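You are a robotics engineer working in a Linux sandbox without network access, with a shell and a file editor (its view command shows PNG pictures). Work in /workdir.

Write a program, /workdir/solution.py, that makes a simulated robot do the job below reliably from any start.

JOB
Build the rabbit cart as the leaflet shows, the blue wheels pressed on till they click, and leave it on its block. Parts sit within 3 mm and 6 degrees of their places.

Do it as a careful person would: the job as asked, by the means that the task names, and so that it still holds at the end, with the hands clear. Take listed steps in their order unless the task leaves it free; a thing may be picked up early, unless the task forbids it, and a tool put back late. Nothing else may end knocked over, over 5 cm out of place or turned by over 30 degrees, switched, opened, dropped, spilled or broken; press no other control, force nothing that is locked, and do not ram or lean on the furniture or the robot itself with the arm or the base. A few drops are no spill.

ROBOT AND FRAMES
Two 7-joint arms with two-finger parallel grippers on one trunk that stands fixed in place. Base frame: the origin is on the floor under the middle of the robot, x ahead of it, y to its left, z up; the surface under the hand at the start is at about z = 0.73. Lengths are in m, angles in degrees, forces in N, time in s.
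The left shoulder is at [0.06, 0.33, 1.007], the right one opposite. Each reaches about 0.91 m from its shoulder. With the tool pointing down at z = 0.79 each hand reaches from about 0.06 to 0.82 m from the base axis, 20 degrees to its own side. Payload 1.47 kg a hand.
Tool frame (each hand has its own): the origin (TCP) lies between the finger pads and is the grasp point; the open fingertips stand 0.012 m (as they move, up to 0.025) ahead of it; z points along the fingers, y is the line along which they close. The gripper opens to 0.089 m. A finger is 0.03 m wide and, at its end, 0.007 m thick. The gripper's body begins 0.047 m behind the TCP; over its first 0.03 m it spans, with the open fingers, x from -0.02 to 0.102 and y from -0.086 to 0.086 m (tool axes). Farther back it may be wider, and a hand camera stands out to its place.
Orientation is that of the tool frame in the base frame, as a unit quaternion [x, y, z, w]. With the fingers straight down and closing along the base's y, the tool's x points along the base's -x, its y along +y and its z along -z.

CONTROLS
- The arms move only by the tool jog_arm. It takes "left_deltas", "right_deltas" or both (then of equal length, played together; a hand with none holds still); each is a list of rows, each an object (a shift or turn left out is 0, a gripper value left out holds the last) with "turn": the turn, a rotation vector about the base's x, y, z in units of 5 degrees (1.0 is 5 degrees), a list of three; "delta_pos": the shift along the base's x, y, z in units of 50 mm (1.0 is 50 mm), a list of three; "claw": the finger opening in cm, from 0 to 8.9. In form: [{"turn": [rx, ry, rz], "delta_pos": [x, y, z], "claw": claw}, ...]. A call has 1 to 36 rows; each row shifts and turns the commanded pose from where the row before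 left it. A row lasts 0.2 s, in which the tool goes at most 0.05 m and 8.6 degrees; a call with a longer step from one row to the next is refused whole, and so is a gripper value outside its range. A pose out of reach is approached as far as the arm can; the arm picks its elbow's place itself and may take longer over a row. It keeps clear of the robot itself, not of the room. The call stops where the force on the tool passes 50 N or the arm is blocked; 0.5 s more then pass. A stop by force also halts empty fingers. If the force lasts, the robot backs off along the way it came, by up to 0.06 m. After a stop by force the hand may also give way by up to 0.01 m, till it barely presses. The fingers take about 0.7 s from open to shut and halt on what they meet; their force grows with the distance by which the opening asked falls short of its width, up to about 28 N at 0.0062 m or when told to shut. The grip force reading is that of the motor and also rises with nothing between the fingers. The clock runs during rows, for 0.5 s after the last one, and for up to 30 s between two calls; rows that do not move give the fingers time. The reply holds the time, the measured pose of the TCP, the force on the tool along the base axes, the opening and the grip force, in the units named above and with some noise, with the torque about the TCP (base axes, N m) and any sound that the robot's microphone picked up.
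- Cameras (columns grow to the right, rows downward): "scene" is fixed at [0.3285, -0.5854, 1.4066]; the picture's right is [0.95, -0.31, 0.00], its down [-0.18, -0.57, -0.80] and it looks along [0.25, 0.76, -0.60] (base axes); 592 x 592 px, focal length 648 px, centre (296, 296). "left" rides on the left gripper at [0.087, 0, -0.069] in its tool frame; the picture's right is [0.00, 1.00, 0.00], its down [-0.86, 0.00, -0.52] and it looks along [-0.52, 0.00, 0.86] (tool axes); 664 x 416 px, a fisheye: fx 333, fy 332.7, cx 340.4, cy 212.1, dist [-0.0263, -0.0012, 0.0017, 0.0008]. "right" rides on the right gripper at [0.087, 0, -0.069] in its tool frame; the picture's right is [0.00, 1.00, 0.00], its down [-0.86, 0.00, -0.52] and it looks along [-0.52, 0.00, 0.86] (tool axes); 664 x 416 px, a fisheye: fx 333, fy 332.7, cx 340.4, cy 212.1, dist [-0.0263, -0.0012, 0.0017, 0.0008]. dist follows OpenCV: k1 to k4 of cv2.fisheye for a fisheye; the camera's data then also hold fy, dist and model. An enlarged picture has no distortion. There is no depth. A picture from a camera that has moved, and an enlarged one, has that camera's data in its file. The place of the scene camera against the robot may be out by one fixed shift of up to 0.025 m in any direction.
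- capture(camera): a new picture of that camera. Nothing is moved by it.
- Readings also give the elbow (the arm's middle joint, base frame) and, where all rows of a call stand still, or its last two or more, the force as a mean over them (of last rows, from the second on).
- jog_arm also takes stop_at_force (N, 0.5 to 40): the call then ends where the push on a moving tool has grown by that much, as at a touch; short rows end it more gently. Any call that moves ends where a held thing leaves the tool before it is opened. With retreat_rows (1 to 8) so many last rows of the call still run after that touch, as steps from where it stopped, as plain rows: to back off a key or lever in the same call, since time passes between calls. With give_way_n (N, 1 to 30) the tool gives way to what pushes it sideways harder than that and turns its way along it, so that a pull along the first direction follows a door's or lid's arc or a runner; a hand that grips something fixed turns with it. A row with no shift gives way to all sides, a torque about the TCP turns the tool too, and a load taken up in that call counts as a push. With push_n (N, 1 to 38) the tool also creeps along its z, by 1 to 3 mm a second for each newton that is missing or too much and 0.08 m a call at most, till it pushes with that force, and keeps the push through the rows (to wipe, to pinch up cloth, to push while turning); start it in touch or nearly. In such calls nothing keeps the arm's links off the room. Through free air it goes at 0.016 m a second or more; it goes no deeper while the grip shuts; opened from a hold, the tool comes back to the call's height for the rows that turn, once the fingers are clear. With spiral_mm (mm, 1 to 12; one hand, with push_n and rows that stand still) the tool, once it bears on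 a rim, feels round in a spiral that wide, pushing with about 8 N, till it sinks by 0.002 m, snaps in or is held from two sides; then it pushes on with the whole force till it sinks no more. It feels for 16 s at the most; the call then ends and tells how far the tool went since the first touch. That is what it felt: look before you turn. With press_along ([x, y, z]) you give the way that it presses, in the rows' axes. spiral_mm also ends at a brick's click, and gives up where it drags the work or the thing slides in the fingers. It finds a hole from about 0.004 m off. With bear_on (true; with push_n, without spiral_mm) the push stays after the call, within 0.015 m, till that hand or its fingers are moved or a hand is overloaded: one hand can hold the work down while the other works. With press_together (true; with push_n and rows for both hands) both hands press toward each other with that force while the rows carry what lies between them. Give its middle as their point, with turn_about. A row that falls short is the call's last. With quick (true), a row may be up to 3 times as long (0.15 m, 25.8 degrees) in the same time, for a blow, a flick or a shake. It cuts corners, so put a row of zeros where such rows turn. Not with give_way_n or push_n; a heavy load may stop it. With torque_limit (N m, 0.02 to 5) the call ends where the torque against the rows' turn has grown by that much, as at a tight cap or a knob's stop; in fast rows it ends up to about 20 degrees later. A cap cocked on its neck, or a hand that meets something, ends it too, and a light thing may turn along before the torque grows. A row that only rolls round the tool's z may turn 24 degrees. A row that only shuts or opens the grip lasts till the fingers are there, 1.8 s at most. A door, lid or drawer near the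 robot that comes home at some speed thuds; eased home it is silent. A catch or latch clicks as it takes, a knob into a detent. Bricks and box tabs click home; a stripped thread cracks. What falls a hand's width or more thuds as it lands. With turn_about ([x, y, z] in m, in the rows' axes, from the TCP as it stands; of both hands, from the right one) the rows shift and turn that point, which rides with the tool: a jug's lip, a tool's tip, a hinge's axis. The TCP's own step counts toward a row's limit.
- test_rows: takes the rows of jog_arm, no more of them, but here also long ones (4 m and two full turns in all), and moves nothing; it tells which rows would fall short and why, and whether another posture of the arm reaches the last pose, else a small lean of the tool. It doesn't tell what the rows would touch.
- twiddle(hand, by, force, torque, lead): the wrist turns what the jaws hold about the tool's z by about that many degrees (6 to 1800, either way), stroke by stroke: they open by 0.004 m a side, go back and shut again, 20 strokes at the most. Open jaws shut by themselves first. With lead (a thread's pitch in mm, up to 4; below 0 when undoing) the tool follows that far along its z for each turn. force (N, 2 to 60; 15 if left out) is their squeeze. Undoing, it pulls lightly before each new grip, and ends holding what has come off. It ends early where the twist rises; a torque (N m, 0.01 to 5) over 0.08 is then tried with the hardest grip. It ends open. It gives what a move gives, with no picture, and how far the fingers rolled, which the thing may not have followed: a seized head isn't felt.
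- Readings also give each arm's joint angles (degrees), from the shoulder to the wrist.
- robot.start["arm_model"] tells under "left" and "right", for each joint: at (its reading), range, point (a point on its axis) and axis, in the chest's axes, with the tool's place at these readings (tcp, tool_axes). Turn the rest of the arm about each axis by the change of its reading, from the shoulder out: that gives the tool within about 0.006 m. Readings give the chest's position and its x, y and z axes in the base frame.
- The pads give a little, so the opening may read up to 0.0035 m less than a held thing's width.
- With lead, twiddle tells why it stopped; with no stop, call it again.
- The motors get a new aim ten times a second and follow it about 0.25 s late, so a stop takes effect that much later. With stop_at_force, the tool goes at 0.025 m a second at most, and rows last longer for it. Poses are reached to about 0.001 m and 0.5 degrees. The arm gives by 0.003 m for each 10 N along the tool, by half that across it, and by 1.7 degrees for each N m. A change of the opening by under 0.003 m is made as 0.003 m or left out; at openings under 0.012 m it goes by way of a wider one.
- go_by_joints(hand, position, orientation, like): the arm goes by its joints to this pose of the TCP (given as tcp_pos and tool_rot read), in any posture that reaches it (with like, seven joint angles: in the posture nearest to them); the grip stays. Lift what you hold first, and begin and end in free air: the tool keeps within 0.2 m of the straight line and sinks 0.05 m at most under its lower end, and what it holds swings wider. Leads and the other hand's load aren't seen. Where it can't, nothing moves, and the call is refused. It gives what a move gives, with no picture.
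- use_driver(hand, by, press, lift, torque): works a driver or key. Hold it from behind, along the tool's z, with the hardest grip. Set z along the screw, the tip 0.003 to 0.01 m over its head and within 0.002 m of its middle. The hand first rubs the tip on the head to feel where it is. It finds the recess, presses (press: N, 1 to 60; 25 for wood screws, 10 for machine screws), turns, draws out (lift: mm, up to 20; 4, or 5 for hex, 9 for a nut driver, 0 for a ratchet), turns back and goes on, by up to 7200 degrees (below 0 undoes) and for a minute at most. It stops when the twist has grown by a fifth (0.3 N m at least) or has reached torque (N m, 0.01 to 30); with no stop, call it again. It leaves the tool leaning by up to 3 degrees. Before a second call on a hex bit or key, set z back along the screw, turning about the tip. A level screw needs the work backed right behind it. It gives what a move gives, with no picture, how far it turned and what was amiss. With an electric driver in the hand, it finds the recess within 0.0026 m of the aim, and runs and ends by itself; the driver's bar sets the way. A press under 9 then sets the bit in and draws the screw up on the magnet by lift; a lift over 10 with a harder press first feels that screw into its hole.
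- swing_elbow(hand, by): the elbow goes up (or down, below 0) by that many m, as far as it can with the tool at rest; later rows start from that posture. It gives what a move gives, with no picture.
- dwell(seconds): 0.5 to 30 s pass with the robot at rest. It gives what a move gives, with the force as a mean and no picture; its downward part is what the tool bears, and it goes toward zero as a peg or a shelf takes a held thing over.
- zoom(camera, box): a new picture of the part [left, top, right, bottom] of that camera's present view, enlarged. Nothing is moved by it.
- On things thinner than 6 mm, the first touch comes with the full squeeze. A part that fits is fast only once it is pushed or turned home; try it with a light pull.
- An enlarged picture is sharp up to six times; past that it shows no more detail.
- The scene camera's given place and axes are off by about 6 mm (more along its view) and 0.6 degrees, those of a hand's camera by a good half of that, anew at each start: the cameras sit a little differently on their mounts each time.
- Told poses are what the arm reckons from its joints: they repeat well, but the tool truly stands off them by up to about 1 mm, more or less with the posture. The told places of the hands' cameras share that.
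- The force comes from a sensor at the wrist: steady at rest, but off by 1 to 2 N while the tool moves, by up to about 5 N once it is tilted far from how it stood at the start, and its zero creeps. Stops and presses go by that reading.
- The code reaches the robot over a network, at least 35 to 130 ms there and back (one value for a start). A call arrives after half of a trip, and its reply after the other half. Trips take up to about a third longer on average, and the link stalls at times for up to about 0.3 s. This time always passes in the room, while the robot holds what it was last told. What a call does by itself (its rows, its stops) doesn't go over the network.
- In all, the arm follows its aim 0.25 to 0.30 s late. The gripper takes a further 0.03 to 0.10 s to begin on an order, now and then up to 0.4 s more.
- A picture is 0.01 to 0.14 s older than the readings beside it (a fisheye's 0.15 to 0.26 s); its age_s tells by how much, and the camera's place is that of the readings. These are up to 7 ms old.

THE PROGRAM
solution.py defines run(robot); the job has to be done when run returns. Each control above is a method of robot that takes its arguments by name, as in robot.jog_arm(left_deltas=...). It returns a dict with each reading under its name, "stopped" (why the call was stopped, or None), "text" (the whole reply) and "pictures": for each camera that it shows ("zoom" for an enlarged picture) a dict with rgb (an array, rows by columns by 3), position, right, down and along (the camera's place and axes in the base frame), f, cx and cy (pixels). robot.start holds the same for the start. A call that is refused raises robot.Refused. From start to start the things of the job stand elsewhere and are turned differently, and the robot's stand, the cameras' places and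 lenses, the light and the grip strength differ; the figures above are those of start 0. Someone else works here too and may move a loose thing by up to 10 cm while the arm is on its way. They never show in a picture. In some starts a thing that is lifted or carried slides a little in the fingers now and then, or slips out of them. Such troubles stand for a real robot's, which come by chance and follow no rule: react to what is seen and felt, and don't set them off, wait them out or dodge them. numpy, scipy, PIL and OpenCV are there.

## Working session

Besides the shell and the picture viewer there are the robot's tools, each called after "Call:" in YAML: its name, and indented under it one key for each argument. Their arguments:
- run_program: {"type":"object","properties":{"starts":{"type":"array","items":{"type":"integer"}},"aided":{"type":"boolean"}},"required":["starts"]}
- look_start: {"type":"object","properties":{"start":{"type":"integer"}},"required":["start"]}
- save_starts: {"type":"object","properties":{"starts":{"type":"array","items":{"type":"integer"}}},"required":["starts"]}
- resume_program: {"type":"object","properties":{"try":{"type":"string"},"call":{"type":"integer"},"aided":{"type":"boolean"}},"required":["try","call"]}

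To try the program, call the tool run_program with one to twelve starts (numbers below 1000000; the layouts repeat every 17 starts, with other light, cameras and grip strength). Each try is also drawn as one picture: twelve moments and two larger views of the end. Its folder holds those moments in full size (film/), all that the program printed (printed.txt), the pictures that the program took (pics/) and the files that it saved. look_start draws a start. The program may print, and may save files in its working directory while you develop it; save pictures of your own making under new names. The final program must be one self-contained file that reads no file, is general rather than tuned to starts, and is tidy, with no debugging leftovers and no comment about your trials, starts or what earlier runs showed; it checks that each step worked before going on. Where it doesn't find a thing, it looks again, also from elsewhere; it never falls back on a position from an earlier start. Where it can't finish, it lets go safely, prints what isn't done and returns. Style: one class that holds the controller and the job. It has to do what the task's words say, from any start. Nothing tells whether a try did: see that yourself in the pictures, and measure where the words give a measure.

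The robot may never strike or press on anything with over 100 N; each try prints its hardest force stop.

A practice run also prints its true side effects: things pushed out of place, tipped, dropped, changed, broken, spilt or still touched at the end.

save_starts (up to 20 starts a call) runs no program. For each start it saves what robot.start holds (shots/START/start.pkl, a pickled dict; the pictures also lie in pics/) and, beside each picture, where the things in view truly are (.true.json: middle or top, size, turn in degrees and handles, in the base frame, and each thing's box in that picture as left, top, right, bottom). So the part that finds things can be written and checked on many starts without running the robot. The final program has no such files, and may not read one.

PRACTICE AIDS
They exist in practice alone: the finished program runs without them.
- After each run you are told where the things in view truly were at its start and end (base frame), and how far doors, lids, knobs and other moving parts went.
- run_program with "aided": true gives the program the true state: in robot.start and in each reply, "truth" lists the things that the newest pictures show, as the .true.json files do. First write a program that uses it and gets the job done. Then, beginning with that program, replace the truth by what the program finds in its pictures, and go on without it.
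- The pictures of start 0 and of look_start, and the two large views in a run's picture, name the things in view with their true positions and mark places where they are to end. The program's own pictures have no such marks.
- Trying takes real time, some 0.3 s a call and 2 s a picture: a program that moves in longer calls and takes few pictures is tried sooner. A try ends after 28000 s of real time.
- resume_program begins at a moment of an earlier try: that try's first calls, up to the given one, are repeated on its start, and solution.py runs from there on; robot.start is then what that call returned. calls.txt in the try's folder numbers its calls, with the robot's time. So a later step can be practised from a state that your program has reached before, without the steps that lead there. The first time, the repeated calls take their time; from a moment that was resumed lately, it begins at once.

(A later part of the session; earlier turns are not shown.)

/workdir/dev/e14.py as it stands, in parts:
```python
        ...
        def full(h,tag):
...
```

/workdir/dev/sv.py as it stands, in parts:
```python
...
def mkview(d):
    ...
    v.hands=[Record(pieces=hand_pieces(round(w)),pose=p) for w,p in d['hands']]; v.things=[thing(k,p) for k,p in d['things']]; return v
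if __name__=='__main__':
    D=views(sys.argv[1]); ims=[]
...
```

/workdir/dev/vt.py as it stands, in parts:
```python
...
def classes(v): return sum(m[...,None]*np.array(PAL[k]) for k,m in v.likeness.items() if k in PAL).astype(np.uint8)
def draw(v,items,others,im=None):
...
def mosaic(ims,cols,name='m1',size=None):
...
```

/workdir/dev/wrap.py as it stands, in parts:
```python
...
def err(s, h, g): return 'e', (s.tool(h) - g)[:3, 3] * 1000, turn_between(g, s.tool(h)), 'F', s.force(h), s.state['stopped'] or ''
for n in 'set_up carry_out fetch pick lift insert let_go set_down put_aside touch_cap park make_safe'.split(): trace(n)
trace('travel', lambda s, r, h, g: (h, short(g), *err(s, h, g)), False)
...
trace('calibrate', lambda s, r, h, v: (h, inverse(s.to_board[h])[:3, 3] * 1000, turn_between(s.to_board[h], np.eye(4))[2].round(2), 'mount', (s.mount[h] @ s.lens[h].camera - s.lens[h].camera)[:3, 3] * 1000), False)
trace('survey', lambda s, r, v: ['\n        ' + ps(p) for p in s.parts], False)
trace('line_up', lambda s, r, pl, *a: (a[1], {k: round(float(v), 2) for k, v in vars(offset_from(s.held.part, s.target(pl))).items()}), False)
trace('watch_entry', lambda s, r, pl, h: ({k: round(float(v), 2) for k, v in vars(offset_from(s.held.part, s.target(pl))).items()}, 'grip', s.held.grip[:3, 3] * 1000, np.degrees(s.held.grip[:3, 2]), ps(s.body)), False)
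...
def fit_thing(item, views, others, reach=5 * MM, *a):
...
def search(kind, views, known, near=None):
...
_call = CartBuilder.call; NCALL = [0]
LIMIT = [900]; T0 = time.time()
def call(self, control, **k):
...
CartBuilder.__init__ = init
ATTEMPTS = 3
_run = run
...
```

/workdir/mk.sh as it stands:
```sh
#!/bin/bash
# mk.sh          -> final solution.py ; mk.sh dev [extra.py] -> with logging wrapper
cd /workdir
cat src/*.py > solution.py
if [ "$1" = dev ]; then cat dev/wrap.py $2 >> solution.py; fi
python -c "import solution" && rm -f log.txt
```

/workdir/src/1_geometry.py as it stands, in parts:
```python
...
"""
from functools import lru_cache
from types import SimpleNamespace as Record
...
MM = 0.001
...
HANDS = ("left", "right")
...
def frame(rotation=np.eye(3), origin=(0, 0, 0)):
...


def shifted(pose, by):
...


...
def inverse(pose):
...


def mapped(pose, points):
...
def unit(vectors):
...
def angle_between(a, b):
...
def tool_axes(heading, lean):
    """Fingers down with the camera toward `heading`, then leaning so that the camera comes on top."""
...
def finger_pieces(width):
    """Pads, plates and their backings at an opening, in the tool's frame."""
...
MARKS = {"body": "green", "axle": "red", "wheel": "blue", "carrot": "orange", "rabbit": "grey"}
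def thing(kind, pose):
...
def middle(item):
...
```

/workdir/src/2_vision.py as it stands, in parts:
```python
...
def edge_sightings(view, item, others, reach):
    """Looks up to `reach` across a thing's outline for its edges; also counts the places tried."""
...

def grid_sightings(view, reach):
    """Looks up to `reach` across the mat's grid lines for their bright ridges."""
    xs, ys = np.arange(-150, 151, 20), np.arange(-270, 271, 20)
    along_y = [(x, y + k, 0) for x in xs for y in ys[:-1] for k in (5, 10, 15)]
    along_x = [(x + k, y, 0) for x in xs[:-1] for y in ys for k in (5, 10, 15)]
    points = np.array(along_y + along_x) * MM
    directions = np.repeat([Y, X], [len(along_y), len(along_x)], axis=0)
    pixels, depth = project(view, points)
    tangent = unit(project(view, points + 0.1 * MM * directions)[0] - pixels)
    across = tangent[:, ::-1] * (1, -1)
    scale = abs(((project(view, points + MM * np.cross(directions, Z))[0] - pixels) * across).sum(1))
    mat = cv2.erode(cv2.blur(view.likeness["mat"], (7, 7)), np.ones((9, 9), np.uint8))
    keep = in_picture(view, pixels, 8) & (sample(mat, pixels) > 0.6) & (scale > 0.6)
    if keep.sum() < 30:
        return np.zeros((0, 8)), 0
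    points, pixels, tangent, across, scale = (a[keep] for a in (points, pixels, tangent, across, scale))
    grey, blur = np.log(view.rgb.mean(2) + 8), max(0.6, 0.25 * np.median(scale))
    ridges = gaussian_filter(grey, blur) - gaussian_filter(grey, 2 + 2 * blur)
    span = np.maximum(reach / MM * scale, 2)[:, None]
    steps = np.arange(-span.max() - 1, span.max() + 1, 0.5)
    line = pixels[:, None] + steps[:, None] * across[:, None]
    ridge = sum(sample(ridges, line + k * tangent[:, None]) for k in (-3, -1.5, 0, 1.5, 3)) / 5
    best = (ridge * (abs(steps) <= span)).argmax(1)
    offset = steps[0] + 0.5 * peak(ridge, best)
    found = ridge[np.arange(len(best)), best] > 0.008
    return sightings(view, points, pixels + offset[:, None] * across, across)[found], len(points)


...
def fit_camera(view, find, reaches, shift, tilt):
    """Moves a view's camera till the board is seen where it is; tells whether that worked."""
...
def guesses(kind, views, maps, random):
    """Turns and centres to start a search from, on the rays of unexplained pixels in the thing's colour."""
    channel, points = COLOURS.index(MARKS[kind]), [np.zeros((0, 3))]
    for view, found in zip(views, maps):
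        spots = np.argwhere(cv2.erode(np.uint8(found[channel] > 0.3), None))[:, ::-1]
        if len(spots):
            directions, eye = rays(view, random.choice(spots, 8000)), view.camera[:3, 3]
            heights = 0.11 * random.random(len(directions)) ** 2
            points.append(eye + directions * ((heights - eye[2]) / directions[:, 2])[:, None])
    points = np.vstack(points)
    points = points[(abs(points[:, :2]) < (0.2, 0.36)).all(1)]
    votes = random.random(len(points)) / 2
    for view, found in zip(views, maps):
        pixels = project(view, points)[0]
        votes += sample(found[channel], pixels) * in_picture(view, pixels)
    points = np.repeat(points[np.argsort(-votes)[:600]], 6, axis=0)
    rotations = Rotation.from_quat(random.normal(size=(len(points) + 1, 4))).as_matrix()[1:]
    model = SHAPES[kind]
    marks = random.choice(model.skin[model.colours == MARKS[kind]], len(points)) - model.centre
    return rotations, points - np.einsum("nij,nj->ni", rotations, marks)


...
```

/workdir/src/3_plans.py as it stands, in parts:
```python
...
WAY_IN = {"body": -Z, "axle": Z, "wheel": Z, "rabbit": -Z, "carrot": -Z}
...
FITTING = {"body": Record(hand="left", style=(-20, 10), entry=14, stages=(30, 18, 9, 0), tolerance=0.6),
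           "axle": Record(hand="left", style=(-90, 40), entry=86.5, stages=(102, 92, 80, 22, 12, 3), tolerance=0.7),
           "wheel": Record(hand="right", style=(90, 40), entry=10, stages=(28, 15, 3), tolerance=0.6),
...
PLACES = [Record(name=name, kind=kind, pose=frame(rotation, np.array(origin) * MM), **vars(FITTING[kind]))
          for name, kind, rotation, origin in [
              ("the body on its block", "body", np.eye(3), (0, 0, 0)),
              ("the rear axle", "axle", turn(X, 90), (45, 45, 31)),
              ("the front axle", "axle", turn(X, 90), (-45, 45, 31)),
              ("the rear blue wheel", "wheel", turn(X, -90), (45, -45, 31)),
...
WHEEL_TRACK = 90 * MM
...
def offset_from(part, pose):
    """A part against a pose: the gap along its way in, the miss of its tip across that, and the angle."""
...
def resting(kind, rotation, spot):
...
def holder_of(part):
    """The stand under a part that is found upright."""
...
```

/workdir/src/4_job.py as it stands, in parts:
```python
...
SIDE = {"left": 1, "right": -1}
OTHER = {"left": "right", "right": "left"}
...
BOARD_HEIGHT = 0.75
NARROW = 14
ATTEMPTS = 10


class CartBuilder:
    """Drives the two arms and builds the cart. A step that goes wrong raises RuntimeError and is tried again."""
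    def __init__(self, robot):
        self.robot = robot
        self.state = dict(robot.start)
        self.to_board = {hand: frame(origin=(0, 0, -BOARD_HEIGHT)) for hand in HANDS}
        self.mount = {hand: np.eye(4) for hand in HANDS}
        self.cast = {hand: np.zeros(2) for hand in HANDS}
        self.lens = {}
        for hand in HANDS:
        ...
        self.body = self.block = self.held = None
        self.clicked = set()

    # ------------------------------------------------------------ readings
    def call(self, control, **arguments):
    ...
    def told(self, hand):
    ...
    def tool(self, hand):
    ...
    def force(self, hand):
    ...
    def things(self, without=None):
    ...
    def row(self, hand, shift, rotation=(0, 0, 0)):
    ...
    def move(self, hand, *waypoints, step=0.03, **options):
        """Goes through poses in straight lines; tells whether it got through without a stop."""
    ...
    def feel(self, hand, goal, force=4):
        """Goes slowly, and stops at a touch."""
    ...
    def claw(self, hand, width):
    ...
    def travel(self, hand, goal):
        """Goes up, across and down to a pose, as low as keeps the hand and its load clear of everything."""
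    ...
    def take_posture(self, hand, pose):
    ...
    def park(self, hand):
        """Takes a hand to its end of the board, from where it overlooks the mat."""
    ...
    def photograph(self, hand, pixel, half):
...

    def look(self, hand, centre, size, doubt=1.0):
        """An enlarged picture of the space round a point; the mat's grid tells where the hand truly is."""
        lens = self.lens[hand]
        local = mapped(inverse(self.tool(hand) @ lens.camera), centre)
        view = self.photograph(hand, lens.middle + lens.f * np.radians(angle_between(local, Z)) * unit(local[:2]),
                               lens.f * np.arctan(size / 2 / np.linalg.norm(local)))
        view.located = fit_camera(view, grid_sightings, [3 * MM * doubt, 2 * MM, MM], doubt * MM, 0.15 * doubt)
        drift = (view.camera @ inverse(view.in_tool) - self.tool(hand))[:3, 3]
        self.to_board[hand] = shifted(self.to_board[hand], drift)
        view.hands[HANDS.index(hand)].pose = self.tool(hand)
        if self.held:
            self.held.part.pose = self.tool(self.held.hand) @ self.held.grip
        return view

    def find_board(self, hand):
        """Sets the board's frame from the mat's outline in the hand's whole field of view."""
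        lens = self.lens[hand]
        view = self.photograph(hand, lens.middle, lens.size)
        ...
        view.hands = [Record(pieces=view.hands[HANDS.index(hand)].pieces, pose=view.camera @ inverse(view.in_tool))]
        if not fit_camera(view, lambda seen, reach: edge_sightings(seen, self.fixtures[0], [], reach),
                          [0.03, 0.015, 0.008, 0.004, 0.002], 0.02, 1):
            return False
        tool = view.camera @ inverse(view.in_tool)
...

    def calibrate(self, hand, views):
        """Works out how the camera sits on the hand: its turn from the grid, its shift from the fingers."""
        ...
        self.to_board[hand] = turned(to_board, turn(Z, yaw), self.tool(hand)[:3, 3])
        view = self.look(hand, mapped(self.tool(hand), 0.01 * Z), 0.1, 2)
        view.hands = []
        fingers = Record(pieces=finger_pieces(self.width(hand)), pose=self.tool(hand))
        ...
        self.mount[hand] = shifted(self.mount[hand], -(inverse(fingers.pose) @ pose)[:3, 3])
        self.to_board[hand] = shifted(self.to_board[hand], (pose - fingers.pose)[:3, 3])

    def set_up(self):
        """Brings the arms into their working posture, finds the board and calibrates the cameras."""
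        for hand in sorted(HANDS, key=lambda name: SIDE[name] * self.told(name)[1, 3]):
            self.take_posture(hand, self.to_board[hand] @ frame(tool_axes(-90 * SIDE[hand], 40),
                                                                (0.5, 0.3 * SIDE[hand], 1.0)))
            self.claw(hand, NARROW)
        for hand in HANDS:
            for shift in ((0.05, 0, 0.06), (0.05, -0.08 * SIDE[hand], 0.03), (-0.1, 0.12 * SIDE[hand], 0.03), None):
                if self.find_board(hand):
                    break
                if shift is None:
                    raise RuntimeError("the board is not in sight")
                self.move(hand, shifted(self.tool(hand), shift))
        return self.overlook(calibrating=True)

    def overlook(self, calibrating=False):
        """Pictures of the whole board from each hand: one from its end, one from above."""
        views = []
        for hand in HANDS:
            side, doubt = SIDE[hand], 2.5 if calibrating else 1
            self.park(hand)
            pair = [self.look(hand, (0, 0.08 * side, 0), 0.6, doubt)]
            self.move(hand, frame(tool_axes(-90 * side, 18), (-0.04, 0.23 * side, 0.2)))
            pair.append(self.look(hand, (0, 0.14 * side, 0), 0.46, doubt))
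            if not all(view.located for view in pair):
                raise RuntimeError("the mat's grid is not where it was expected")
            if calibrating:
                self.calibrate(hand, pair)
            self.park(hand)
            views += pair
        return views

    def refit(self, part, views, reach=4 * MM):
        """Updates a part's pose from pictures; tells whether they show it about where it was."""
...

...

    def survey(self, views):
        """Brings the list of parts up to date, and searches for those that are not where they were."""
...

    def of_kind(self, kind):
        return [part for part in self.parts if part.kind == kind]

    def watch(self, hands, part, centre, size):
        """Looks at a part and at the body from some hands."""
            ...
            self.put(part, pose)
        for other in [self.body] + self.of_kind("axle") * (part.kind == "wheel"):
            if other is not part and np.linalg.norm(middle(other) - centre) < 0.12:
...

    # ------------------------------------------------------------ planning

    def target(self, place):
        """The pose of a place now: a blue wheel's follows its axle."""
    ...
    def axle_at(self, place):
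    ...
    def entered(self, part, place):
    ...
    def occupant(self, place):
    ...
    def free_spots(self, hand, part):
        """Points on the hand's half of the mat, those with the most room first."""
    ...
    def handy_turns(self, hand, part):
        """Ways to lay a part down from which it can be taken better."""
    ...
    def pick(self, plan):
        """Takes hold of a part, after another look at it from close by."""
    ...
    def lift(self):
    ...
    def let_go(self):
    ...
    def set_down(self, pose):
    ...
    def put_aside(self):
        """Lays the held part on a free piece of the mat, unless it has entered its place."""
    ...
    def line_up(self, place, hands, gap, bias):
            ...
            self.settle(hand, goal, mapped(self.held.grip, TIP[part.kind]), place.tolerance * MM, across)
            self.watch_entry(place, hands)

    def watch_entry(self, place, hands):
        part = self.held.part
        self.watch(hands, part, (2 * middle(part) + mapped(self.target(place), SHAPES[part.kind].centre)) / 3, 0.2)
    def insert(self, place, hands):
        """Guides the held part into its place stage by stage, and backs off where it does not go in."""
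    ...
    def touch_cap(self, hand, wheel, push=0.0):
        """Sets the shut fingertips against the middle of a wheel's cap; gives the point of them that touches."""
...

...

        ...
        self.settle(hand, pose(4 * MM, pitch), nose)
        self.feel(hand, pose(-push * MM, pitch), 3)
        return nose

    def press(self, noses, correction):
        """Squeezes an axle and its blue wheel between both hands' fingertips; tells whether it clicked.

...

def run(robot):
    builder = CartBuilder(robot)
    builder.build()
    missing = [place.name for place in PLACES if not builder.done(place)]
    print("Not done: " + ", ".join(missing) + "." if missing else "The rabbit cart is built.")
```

```bash
cd /workdir && cp -r src /tmp/src_020 && python - <<'E'
import re
p='src/4_job.py'; s=open(p).read()
def sub(a,b,n=1):
    global s
    assert s.count(a)>=1,a
    s=s.replace(a,b,n)
def between_(start,end,new):
    global s
    i=s.index(start); j=s.index(end,i)
    s=s[:i]+new+s[j:]

between_('    def look(self','    def find_board','''    def look(self, hand, centre, size, doubt=1.0):
        """An enlarged picture of the space round a point; the mat's grid tells where the hand truly is."""
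        lens = self.lens[hand]
        local = mapped(inverse(self.tool(hand) @ lens.camera), centre)
        view = self.photograph(hand, lens.middle + lens.f * np.radians(angle_between(local, Z)) * unit(local[:2]),
                               lens.f * np.arctan(size / 2 / np.linalg.norm(local)))
        if size > WIDE:
            fit_camera(view, board_sightings, [0.016, 0.008, 0.004, 0.002], 3 * MM * doubt, 0.15 * doubt)
        view.located = fit_camera(view, grid_sightings, [3 * MM, 2 * MM, MM], doubt * MM, 0.15 * doubt)
        drift = (view.camera @ inverse(view.in_tool) - self.tool(hand))[:3, 3]
        self.to_board[hand] = shifted(self.to_board[hand], drift)
        view.hands[HANDS.index(hand)].pose = self.tool(hand)
        if self.held:
            self.held.part.pose = self.tool(self.held.hand) @ self.held.grip
        return view

''')
sub('''        if not fit_camera(view, lambda seen, reach: edge_sightings(seen, self.fixtures[0], [], reach),
                          [0.03, 0.015, 0.008, 0.004, 0.002], 0.02, 1):
''','''        if not fit_camera(view, board_sightings, [0.03, 0.015, 0.008, 0.004, 0.002], 0.02, 1):
''')
sub('NARROW = 14\nATTEMPTS = 10','NARROW = 14\nWIDE = 0.4\nATTEMPTS = 14')

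between_('    def set_up(self','    def refit','''    def set_up(self):
        """Brings the arms into their working posture and finds the board."""
        for hand in sorted(HANDS, key=lambda name: SIDE[name] * self.told(name)[1, 3]):
            self.take_posture(hand, self.to_board[hand] @ frame(tool_axes(-90 * SIDE[hand], 40),
                                                                (0.5, 0.3 * SIDE[hand], 1.0)))
            self.claw(hand, NARROW)
        for hand in HANDS:
            for shift in ((0.05, 0, 0.06), (0.05, -0.08 * SIDE[hand], 0.03), (-0.1, 0.12 * SIDE[hand], 0.03), None):
                if self.find_board(hand):
                    break
                if shift is None:
                    raise RuntimeError("the board is not in sight")
                self.move(hand, shifted(self.tool(hand), shift))

    def overlook(self, hand, outlooks):
        """Wide pictures of the board from a hand, which then goes back to its end of it."""
        side, doubt, views = SIDE[hand], 1 if hand in self.calibrated else 2.5, []
        for heading, lean, (x, y, z), (centre_x, centre_y), size in outlooks:
            self.move(hand, frame(tool_axes(heading * side, lean), (x, y * side, z)))
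            views.append(self.look(hand, (centre_x, centre_y * side, 0), size, doubt))
        views = [view for view in views if view.located]
        if hand not in self.calibrated:
            if len(views) < len(outlooks):
                self.find_board(hand)
                raise RuntimeError("the mat's grid is not where it was expected")
            self.calibrate(hand, views)
        self.park(hand)
        return views

''')
sub('''        self.to_board[hand] = shifted(self.to_board[hand], (pose - fingers.pose)[:3, 3])
''','''        self.to_board[hand] = shifted(self.to_board[hand], (pose - fingers.pose)[:3, 3])
        self.calibrated.add(hand)
''')
sub('''        view = self.look(hand, mapped(self.tool(hand), 0.01 * Z), 0.1, 2)
''','''        self.look(hand, (0, 0.06 * SIDE[hand], 0), 0.45, 2)
        view = self.look(hand, mapped(self.tool(hand), 0.01 * Z), 0.1)
''')
sub('        self.clicked = set()\n','        self.calibrated, self.clicked = set(), set()\n')

between_('    def survey(self','    def of_kind','''    def survey(self):
        """Brings the list of parts up to date; for those not found it looks again from elsewhere."""
        views = [view for hand in HANDS for view in self.overlook(hand, OUTLOOKS)]
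        self.parts = [part for part in self.parts if self.refit(part, views, 6 * MM)]
        if not self.search_parts(views):
            self.search_parts(views + [view for hand in HANDS for view in self.overlook(hand, FURTHER_OUTLOOKS)])
        if not self.of_kind("body"):
            raise RuntimeError("the body is not in sight")
        self.body = self.of_kind("body")[0]
        if self.block is None:
            self.block = holder_of(self.body)[0].pose

    def search_parts(self, views):
        """Searches the pictures for the parts that are missing from the list; tells whether it is full."""
        for kind in MARKS:
            while len(self.of_kind(kind)) < sum(place.kind == kind for place in PLACES):
                pose = search(kind, views, self.things())
                if pose is None:
                    break
                self.parts.append(thing(kind, pose))
                self.fixtures += holder_of(self.parts[-1]) if self.block is None else []
        return len(self.parts) == len(PLACES)

''')
between_('        for other in [self.body] + self.of_kind("axle")','    # ------------------------------------------------------------ planning','''        if part is not self.body and np.linalg.norm(middle(self.body) - centre) < 0.12:
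            if not (self.refit(self.body, views, 3 * MM) or self.refit(self.body, views, 10 * MM)):
                raise RuntimeError("the body is not where it was expected")

''')
sub('''            self.watch_entry(place, hands)
            gap = offset_from(part, self.target(place)).gap
            stages = [gap] + [stage for stage in place.stages if stage < gap - 1]
''','''            self.watch_entry(place, hands)
            gap = offset_from(part, self.target(place)).gap
            stages = place.stages[sum(stage > gap for stage in place.stages[1:-1]):]
''')

between_('    def press(self','def run(robot)','''    def press(self, noses, shifts):
        """Squeezes an axle and its blue wheel between both hands' fingertips; tells whether it clicked.

        The arms bend under the load, so each step also steers the fingertips, which are to end `shifts` away.
        """
        way = {hand: self.body.pose[:3, 1] * -SIDE[hand] for hand in HANDS}
        goal = {hand: mapped(self.tool(hand), noses[hand]) + shifts[hand] for hand in HANDS}
        zero = {hand: self.force(hand) for hand in HANDS}

        def errors():
            return {hand: goal[hand] - mapped(self.tool(hand), noses[hand]) for hand in HANDS}

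        def step(push):
            error, rows = errors(), {}
            for hand in HANDS:
                lacking = push + (self.force(hand) - zero[hand]) @ way[hand]
                advance = np.clip(0.6 * lacking, -4, 2.5) * MM + 0.35 * (error[OTHER[hand]] - error[hand]) @ way[hand]
                rows[f"{hand}_deltas"] = [self.row(hand, 0.7 * error[hand] + advance * way[hand]), {}, {}]
            return self.call("jog_arm", **rows)

        for push in range(2, 42, 2):
            reply = step(push)
            clicked = "snap" in reply.get("heard", "")
            if clicked or reply["stopped"] or sum(errors()[hand] @ way[hand] for hand in HANDS) < -0.012:
                break
        for push in [*range(push - 4, 3, -3), 3, 3, 3, 2]:
            step(push)
        self.call("jog_arm", **{f"{hand}_deltas": [self.row(hand, -4 * MM * way[hand])] * 4 + [{}] for hand in HANDS})
        return clicked

    # ------------------------------------------------------------ the job

    def choose(self, place):
        """A plan that brings a part into its place; a part that lies awkwardly is first laid down better."""
        taken = [self.occupant(other) for other in PLACES[:PLACES.index(place)] if other.kind == place.kind]
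        for _ in range(4):
            loose = [part for part in self.of_kind(place.kind) if not any(part is other for other in taken)]
            loose = [part for part in loose if self.entered(part, place)] or loose
            if not loose:
                raise RuntimeError(f"no {place.kind} is in sight")
            pose, style = self.target(place), self.body.pose[:3, :3] @ tool_axes(*place.style)
            goal = shifted(pose, -place.stages[-1] * MM * pose[:3, :3] @ WAY_IN[place.kind])
            plans = [self.plan(place.hand, part, goal, style) for part in loose
                     if middle(part)[1] * SIDE[place.hand] > -0.06]
            if any(plans):
                return min(filter(None, plans), key=lambda plan: plan.cost)
            if not any(self.lay_better(part, place.hand) for part in loose):
                break
        raise RuntimeError(f"the {place.kind} lies where it cannot be gripped")

    def lay_better(self, part, taker):
        """Moves a part to where, and turns it to how, the taking hand can grip it; tells whether it could."""
        for hand in sorted(HANDS, key=lambda name: -middle(part)[1] * SIDE[name]):
            for rotation in self.handy_turns(taker, part):
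                plan = self.plan(hand, part, resting(part.kind, rotation, self.free_spots(taker, part)[0]))
                if plan:
                    self.park(OTHER[hand])
                    self.pick(plan)
                    self.lift()
                    self.set_down(plan.goal)
                    self.watch([hand], part, middle(part), 0.2)
                    self.park(hand)
                    return True
        return False

    def fit_part(self, place):
        """Puts a part in; for those that go in from above, the other hand's camera helps."""
        other, hands = OTHER[place.hand], [place.hand]
        self.park(other)
        plan = self.choose(place)
        if place.kind != "axle":
            hands = HANDS
            self.travel(other, frame(tool_axes(-90 * SIDE[other], 60),
                                     self.block[:3, 3] + (-0.03, 0.16 * SIDE[other], 0.11)))
        self.pick(plan)
        self.insert(place, hands)
        self.watch(hands, plan.part, middle(plan.part), 0.2)

    def mount_wheel(self, place):
        """Backs the axle with the left hand, slides a blue wheel on with the right, and presses it home."""
        axle, wheel, plan = self.axle_at(place), self.occupant(place), None
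        if wheel is None or offset_from(wheel, self.target(place)).gap > 7:
            plan = self.choose(place)
            wheel = plan.part
        along, across = self.body.pose[:3, :2].T
        stand_off = (axle.pose[:3, 3] - self.body.pose[:3, 3]) @ across - WHEEL_TRACK / 2
        noses = {"left": self.touch_cap("left", axle, stand_off)}
        self.watch(["left"], axle, middle(axle) + 0.03 * across, 0.2)
        if plan:
            self.pick(plan)
            self.insert(place, ["right"])
        noses["right"] = self.touch_cap("right", wheel)
        shifts = {}
        for hand, part in (("left", axle), ("right", wheel)):
            seat = (place.pose[0, 3], SIDE[hand] * WHEEL_TRACK / 2, place.pose[2, 3])
            home = mapped(self.block, seat)
            shifts[hand] = ((home - mapped(self.body.pose, seat)) @ along * along
                            + (home - part.pose[:3, 3]) @ across * across)
        if self.press(noses, shifts):
            self.clicked.add(place.name)
        for hand, part in (("left", axle), ("right", wheel)):
            part.pose = shifted(part.pose, shifts[hand])
            self.watch([hand], part, part.pose[:3, 3] - 0.02 * SIDE[hand] * across, 0.2)

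    def done(self, place):
        part = self.occupant(place) if self.body and (place.kind != "wheel" or self.of_kind("axle")) else None
        if part is None:
            return False
        offset = offset_from(part, self.target(place))
        if place.kind == "wheel":
            return offset.gap < (1.5 if place.name in self.clicked else 0.4) and offset.miss < 2.5
        return offset.gap < (7 if place.kind == "axle" else 2.5) and offset.miss < 2.8 and offset.angle < 5.5

    def undone(self):
        return [place for place in PLACES if not self.done(place)]

    def make_safe(self):
        """Empties the hands and takes them clear of the cart."""
        with suppress(RuntimeError, self.robot.Refused):
            if self.held:
                self.put_aside()
        with suppress(RuntimeError, self.robot.Refused):
            if self.held:
                self.let_go()
        for hand in HANDS:
            with suppress(RuntimeError, self.robot.Refused):
                self.park(hand)

    def build(self):
        """Works through the leaflet; after a mishap, and at the end, the whole board is looked over again."""
        self.set_up()
        troubles = Counter()
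        for _ in range(ATTEMPTS):
            try:
                self.make_safe()
                self.survey()
                if not self.undone():
                    return
                for place in PLACES:
                    if not self.done(place):
                        (self.mount_wheel if place.kind == "wheel" else self.fit_part)(place)
                        if not self.done(place):
                            raise RuntimeError(f"{place.name} is not in place yet")
            except (RuntimeError, self.robot.Refused) as trouble:
                print(f"Mishap: {trouble}.")
                troubles[str(trouble)] += 1
                if troubles[str(trouble)] == REPEATS:
                    break
        self.make_safe()


''')
s=s[:s.index('def run(robot)')]+'''def run(robot):
    builder = CartBuilder(robot)
    try:
        builder.build()
    except (RuntimeError, robot.Refused) as trouble:
        print(f"Stopped: {trouble}.")
    missing = [place.name for place in builder.undone()]
    print("Not done: " + ", ".join(missing) + "." if missing else "The rabbit cart is built.")
'''
sub('ATTEMPTS = 14\n','''ATTEMPTS = 14
REPEATS = 4

# Wide views of the left hand (the right one's mirror them): heading, lean, position, centre and size of the view.
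OUTLOOKS = [(-90, 50, (-0.05, 0.33, 0.18), (0, 0.08), 0.6), (-90, 18, (-0.04, 0.23, 0.2), (0, 0.14), 0.46)]
FURTHER_OUTLOOKS = [(-90, 0, (-0.03, 0.35, 0.24), (0, 0.3), 0.55), (-20, 20, (-0.17, 0.14, 0.22), (0.02, 0.1), 0.5),
                    (-90, 25, (-0.15, 0.15, 0.22), (-0.08, 0.02), 0.45), (-90, 30, (0.08, 0.2, 0.2), (0.08, 0.04), 0.45)]
''')
sub('''        self.feel(hand, pose(-push * MM, pitch), 3)''','''        self.feel(hand, pose(-push, pitch), 3)''')
open(p,'w').write(s)

p='src/2_vision.py'; s=open(p).read()
sub('def grid_sightings(view, reach):','''def board_sightings(view, reach):
    return edge_sightings(view, thing("board", np.eye(4)), [], reach)


def grid_sightings(view, reach):''')
sub('(abs(points[:, :2]) < (0.2, 0.36)).all(1)','(abs(points[:, :2]) < (0.22, 0.45)).all(1)')
open(p,'w').write(s)

p='src/1_geometry.py'; s=open(p).read()
sub('from functools import lru_cache','from collections import Counter\nfrom contextlib import suppress\nfrom functools import lru_cache')
open(p,'w').write(s)

p='src/3_plans.py'; s=open(p).read()
sub('stages=(102, 92, 80, 22, 12, 3)','stages=(102, 92, 80, 22, 3)')
open(p,'w').write(s)

p='dev/wrap.py'; s=open(p).read()
sub("'set_up carry_out fetch pick lift insert let_go set_down put_aside touch_cap park make_safe'","'set_up fit_part mount_wheel choose lay_better pick lift insert let_go set_down put_aside touch_cap park make_safe'")
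sub("lambda s, r, v: ['\\n        '","lambda s, r: ['\\n        '")
sub("LIMIT = [900]","LIMIT = [1700]")
sub("ATTEMPTS = 3","ATTEMPTS = 6")
open(p,'w').write(s)
E
./mk.sh dev; grep -n "park" src/4_job.py
```

```text
152:    def park(self, hand):
262:        self.park(hand)
604:                    self.park(OTHER[hand])
609:                    self.park(hand)
616:        self.park(other)
674:                self.park(hand)
```

Call:
run_program:
  starts: [2,8,1]

```text
start 2: the program ran to its end; ended at 587 s after 425 calls; force stops 0; side effects: none; picture: runs/021_start2/film.png
truly, at the start (base frame, m): red wheel axle middle [0.61, 0.205, 0.775], turned 90.0 degrees; wooden carrot middle [0.7, -0.24, 0.787], turned -90.0 degrees; red wheel axle middle [0.61, 0.06, 0.775], turned 90.0 degrees; wooden carrot middle [0.775, -0.24, 0.787], turned -90.0 degrees; rabbit driver middle [0.611, -0.195, 0.796], turned -90.0 degrees; blue wheel middle [0.61, -0.061, 0.775], turned -64.0 degrees; blue wheel middle [0.61, -0.126, 0.775], turned -64.0 degrees
truly, at the end (base frame, m): red wheel axle middle [0.713, 0.002, 0.78], turned -150.0 degrees; wooden carrot middle [0.796, -0.014, 0.833], turned -80.0 degrees; red wheel axle middle [0.803, 0.002, 0.78], turned 1.0 degrees; wooden carrot middle [0.796, 0.015, 0.833], turned -100.0 degrees; rabbit driver middle [0.729, -0.001, 0.846], turned -89.0 degrees; blue wheel middle [0.804, -0.044, 0.78], turned 1.0 degrees; blue wheel middle [0.714, -0.044, 0.78], turned -179.0 degrees; cart body middle [0.758, 0.0, 0.798], turned -89.0 degrees; cart board middle [0.715, 0.0, 0.757], turned -90.0 degrees
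Mishap: the rabbit is not where it was expected.
The rabbit cart is built.
clock 586.8 cpu 111 wall 885 looks 91

start 8: the program ran to its end; ended at 544 s after 365 calls; force stops 0; side effects: none; picture: runs/021_start8/film.png
truly, at the start (base frame, m): red wheel axle middle [0.41, 0.155, 0.775], turned 90.0 degrees; wooden carrot middle [0.5, -0.29, 0.787], turned -90.0 degrees; red wheel axle middle [0.41, 0.01, 0.775], turned 90.0 degrees; wooden carrot middle [0.575, -0.29, 0.787], turned -90.0 degrees; rabbit driver middle [0.411, -0.245, 0.796], turned -90.0 degrees; blue wheel middle [0.41, -0.111, 0.775], turned -64.0 degrees; blue wheel middle [0.41, -0.176, 0.775], turned -64.0 degrees; cart body middle [0.56, -0.05, 0.798], turned -90.0 degrees; cart board middle [0.515, -0.05, 0.757], turned -90.0 degrees
truly, at the end (base frame, m): red wheel axle middle [0.514, -0.047, 0.78], turned -165.0 degrees; wooden carrot middle [0.597, -0.064, 0.833], turned -80.0 degrees; red wheel axle middle [0.605, -0.048, 0.78], turned -168.0 degrees; wooden carrot middle [0.598, -0.034, 0.833], turned -90.0 degrees; rabbit driver middle [0.53, -0.049, 0.846], turned -90.0 degrees; blue wheel middle [0.605, -0.094, 0.78], turned 180.0 degrees; blue wheel middle [0.514, -0.093, 0.78], turned 180.0 degrees; cart body middle [0.559, -0.049, 0.798], turned -90.0 degrees; cart board middle [0.515, -0.05, 0.757], turned -90.0 degrees
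The rabbit cart is built.
clock 544.3 cpu 118 wall 788 looks 96

start 1: the program ran to its end; ended at 104 s after 83 calls; force stops 0; side effects: none; picture: runs/021_start1/film.png
truly, at the start (base frame, m): red wheel axle middle [0.51, 0.105, 0.775], turned 90.0 degrees; wooden carrot middle [0.6, -0.34, 0.787], turned -90.0 degrees; red wheel axle middle [0.51, -0.04, 0.775], turned 90.0 degrees; wooden carrot middle [0.675, -0.34, 0.787], turned -90.0 degrees; rabbit driver middle [0.511, -0.295, 0.796], turned -90.0 degrees; blue wheel middle [0.51, -0.161, 0.775], turned -64.0 degrees; blue wheel middle [0.51, -0.226, 0.775], turned -64.0 degrees; cart body middle [0.66, -0.1, 0.798], turned -90.0 degrees; cart board middle [0.615, -0.1, 0.757], turned -90.0 degrees
truly, at the end (base frame, m): red wheel axle middle [0.51, 0.105, 0.775], turned 90.0 degrees; wooden carrot middle [0.6, -0.34, 0.787], turned -90.0 degrees; red wheel axle middle [0.51, -0.04, 0.775], turned 90.0 degrees; wooden carrot middle [0.675, -0.34, 0.787], turned -90.0 degrees; rabbit driver middle [0.511, -0.295, 0.796], turned -90.0 degrees; blue wheel middle [0.51, -0.161, 0.775], turned -64.0 degrees; blue wheel middle [0.51, -0.226, 0.775], turned -64.0 degrees; cart body middle [0.66, -0.1, 0.798], turned -90.0 degrees; cart board middle [0.615, -0.1, 0.757], turned -90.0 degrees
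Mishap: the right camera does not show its fingers clearly.
Mishap: the right camera does not show its fingers clearly.
Mishap: the right camera does not show its fingers clearly.
Mishap: the right camera does not show its fingers clearly.
Not done: the body on its block, the rear axle, the front axle, the rear blue wheel, the front blue wheel, the rabbit, the first carrot, the second carrot.
clock 103.7 cpu 14 wall 125 looks 26
```

```bash
cd /workdir; ls runs | tail -4
```

```text
020_start0
021_start1
021_start2
021_start8
```

```bash
cd /workdir && cut -c1-200 runs/021_start1/log.txt | head -50; grep -n -E "fingers|calibrate" runs/021_start[28]/log.txt | cut -c1-200; python dev/sv.py 021_start1 3r 7r 11r
```

```text
   0.0 set_up
   4.5  =claw left 14 14.399999999999999 0.0s
   8.7  =claw right 14 14.399999999999999 0.0s
   8.7  =find_board left True [ 616.7 -101.5  750.2] -0.12 0.3s
   8.7  =find_board right True [612.  -98.1 746.7] -0.33 0.3s
   8.7 make_safe
   8.7  park left
  11.7   =travel left [-50. 330. 180.](h-90 l-50,-0) e [-0.  -0.5 -0.1] [ 0.3 -0.2 -0.1] F [-0.2 -0.4 -0.1]  0.0s
  12.5  park right
  14.9   =travel right [ -50. -330.  180.](h90 l50,-0) e [ 0.1 -0.   0.4] [-0.1 -0.4  0.2] F [ 0.2  0.  -0.1]  0.0s
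  16.9  look#0 left f316 located [-0.8 -0.4  0.1]
  19.4  look#1 left f316 located [-0.3 -1.   0.3]
  21.4   =claw left 40 40.300000000000004 0.0s
  23.2   look#2 left f300 located [ 0.2  0.5 -0.1]
  23.2   look#3 left f660 located [-0.1  0.   0.2]
  23.2   fit fingers agree 0.48/276 d [ 3.2 -0.7  0.1] [ 0. -0. -0.]
  23.2  =calibrate left [ 614.6 -100.   749.6] -0.08 mount [-0.6  3.2 -0.5] 1.1s
  23.2  park left
  27.0   =travel left [-50. 330. 180.](h-90 l-50,-0) e [-0.1 -0.6  0.2] [-0. -0.  0.] F [-0.3 -0.4 -0.1]  0.0s
  29.0   =claw left 14 14.399999999999999 0.0s
  30.2  look#4 right f317 located [-2.   0.2 -0.7]
  32.8  look#5 right f314 located [0.8 1.7 0.3]
  34.7   =claw right 40 39.199999999999996 0.0s
  36.5   look#6 right f300 located [-0.7 -2.1  0. ]
  36.5   look#7 right f657 located [ 0.1  0.8 -0. ]
  36.5   fit fingers agree 0.24/280 d [-1.   0.2  7. ] [-0.  0. -0.]
  36.5   !! calibrate the right camera does not show its fingers clearly
  36.5  !! survey the right camera does not show its fingers clearly
  36.5 make_safe
  36.5  park left
  36.5  park right
  40.2   =travel right [ -50. -330.  180.](h90 l50,-0) e [-0.2  0.1 -0.1] [0.2 0.3 0.1] F [ 0.2 -0.1 -0.3]  0.0s
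  42.2   =claw right 14 14.399999999999999 0.0s
  43.4  look#8 left f316 located [ 0.4  0.3 -0.1]
  46.0  look#9 left f316 located [-0.2 -0.2  0.1]
  46.0  park left
  48.7   =travel left [-50. 330. 180.](h-90 l-50,-0) e [-0.6  0.2  0.4] [ 0.1 -0.1  0.1] F [-0.1 -0.4 -0.3]  0.0s
  50.7  look#10 right f316 located [-0.2 -0.2 -0.3]
  53.2  look#11 right f316 located [-0.   1.8 -0.1]
  54.9   =claw right 40 39.199999999999996 0.0s
  56.7   look#12 right f301 located [ 0.3 -1.7  0.2]
  56.7   look#13 right f657 located [0.  0.  0.1]
  56.7   fit fingers agree 0.23/282 d [-1.8 -0.6 11.1] [-0.  0.  0.]
  56.7   !! calibrate the right camera does not show its fingers clearly
  56.7  !! survey the right camera does not show its fingers clearly
  56.7 make_safe
  56.7  park left
  56.7  park right
  60.5   =travel right [ -50. -330.  180.](h90 l50,-0) e [0.8 0.1 0.6] [-0.2 -0.1 -0.2] F [ 0.3 -0.  -0.8]  0.0s
  62.8   =claw right 14 14.399999999999999 0.0s
runs/021_start2/log.txt:16:  33.3   fit fingers agree 0.54/272 d [ 0.9 -1.  -5.2] [ 0. -0. -0.]
runs/021_start2/log.txt:17:  33.3  =calibrate left [714.9  -0.1 749.6] 0.01 mount [ 3.   0.8 -4.4] 1.1s
runs/021_start2/log.txt:26:  47.1   fit fingers agree 0.52/276 d [-3.2  0.1  3.5] [ 0. -0.  0.]
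runs/021_start2/log.txt:27:  47.1  =calibrate right [714.9  -0.6 750.3] 0.01 mount [-2.6  3.2  2.4] 1.0s
runs/021_start8/log.txt:16:  22.2   fit fingers agree 0.49/278 d [1.7 0.6 1.4] [ 0. -0. -0.]
runs/021_start8/log.txt:17:  22.2  =calibrate left [513.1 -49.1 751.4] -0.76 mount [-0.6  1.7  1.4] 1.0s
runs/021_start8/log.txt:26:  35.4   fit fingers agree 0.55/274 d [-3.5  0.3 -3.5] [ 0. -0. -0.]
runs/021_start8/log.txt:27:  35.4  =calibrate right [515.4 -49.9 750.9] -0.05 mount [ 2.2  3.5 -2.7] 1.0s
```

View /workdir/pics/m1.png

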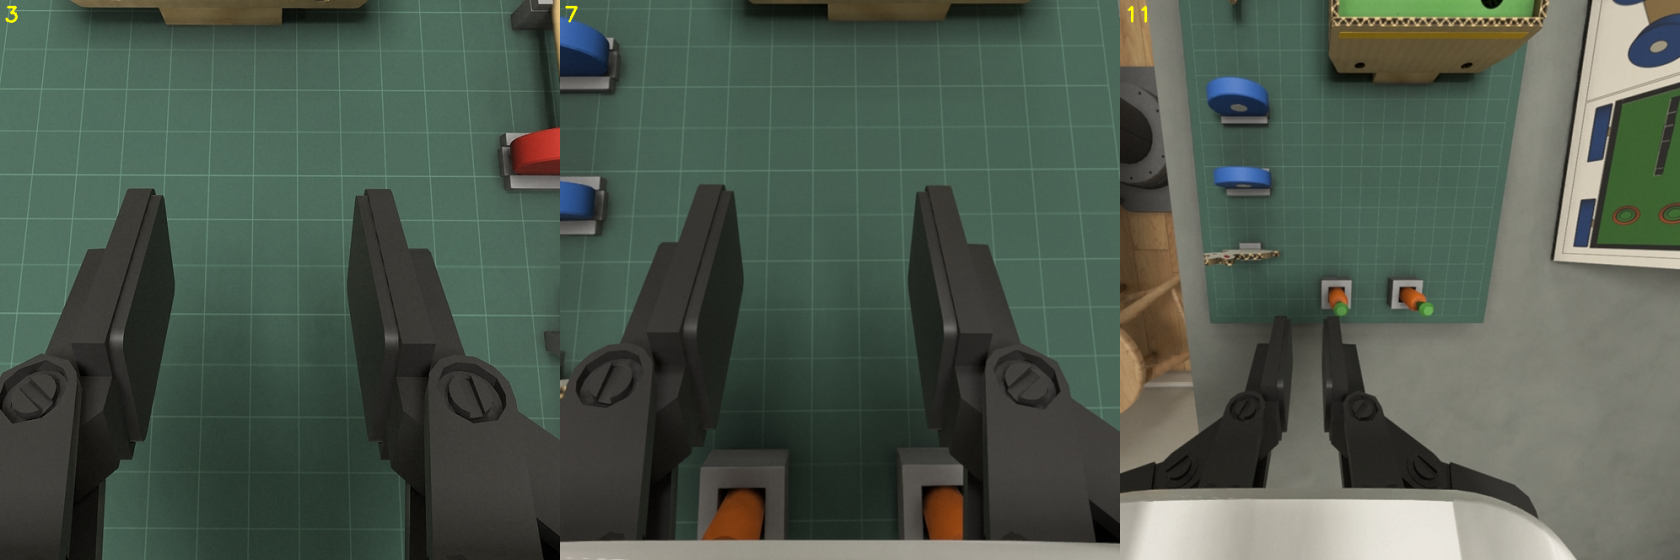

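```bash
cd /workdir && cat > /tmp/q.py <<'E'
exec(open('/workdir/dev/sv.py').read().split("if __name__")[0])
ims=[]
for run,n in (('021_start1',7),('021_start1',3),('021_start8',3)):
    D=views(run); v=mkview(D[n]); h=HANDS.index(D[n]['hand']); w,tool=D[n]['hands'][h]; v.hands=[]
    F=Record(pieces=finger_pieces(w),pose=tool)
    pose,a,t=fit_thing(F,[v],v.things,9*MM,8*MM,.02); print(w,a,t,(inverse(tool)@pose)[:3,3]*1000,v.cast)
    ims.append(draw(v,[Record(pieces=F.pieces,pose=pose)],v.things)); ims.append(classes(v))
mosaic(ims[::2]+ims[1::2],3,size=560)
E
python /tmp/q.py; head -30 runs/021_start8/log.txt | cut -c1-150
```

```text
39.199999999999996 0.2392857142857143 280 [ 5.1  -0.98 -4.83] [ 0.05 -0.01]
40.300000000000004 0.48188405797101447 276 [ 0.6  -3.15  0.46] [ 0.05 -0.01]
39.699999999999996 0.4856115107913669 278 [ 0.6  -1.72 -1.43] [ 0.07 -0.03]
   0.0 set_up
   4.2  =claw left 14 13.5 0.0s
   8.1  =claw right 14 13.5 0.0s
   8.1  =find_board left True [517.2 -50.2 752.9] 0.22 0.3s
   8.1  =find_board right True [513.2 -51.7 746.7] -0.16 0.3s
   8.1 make_safe
   8.1  park left
  10.8   =travel left [-50. 330. 180.](h-90 l-50,-0) e [ 0.2 -0.  -0. ] [ 0.3 -0.   0.1] F [ 0.5 -0.3 -0.7]  0.0s
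  11.6  park right
  13.7   =travel right [ -50. -330.  180.](h90 l50,-0) e [-0.  -0.3 -0.4] [-0.1 -0.  -0. ] F [-0.5 -0.2 -0.4]  0.0s
  15.9  look#0 left f315 located [ 0.3 -1.3  0.2]
  18.6  look#1 left f317 located [ 0.3  1.1 -0.9]
  20.4   =claw left 40 39.699999999999996 0.0s
  22.2   look#2 left f300 located [-0.7 -1.2  0.8]
  22.2   look#3 left f659 located [-0.3 -0.   0. ]
  22.2   fit fingers agree 0.49/278 d [1.7 0.6 1.4] [ 0. -0. -0.]
  22.2  =calibrate left [513.1 -49.1 751.4] -0.76 mount [-0.6  1.7  1.4] 1.0s
  22.2  park left
  25.9   =travel left [-50. 330. 180.](h-90 l-50,-0) e [-0.1  0.3 -0.7] [-0.2  0.   0. ] F [ 0.3 -0.1 -0.9]  0.0s
  28.0   =claw left 14 13.5 0.0s
  29.2  look#4 right f316 located [ 0.8 -1.3 -0.8]
  31.8  look#5 right f317 located [-0.   1.5 -0.6]
  33.5   =claw right 40 39.699999999999996 0.0s
  35.4   look#6 right f301 located [ 0.4 -2.2  0.6]
  35.4   look#7 right f654 located [-0.1 -0.1  0.1]
  35.4   fit fingers agree 0.55/274 d [-3.5  0.3 -3.5] [ 0. -0. -0.]
  35.4  =calibrate right [515.4 -49.9 750.9] -0.05 mount [ 2.2  3.5 -2.7] 1.0s
  35.4  park right
  39.1   =travel right [ -50. -330.  180.](h90 l50,-0) e [-1.7  0.1 -0.2] [-0.2 -0.1 -0.3] F [-0.3 -0.3 -0.1]  0.0s
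  41.4   =claw right 14 13.5 0.0s
```

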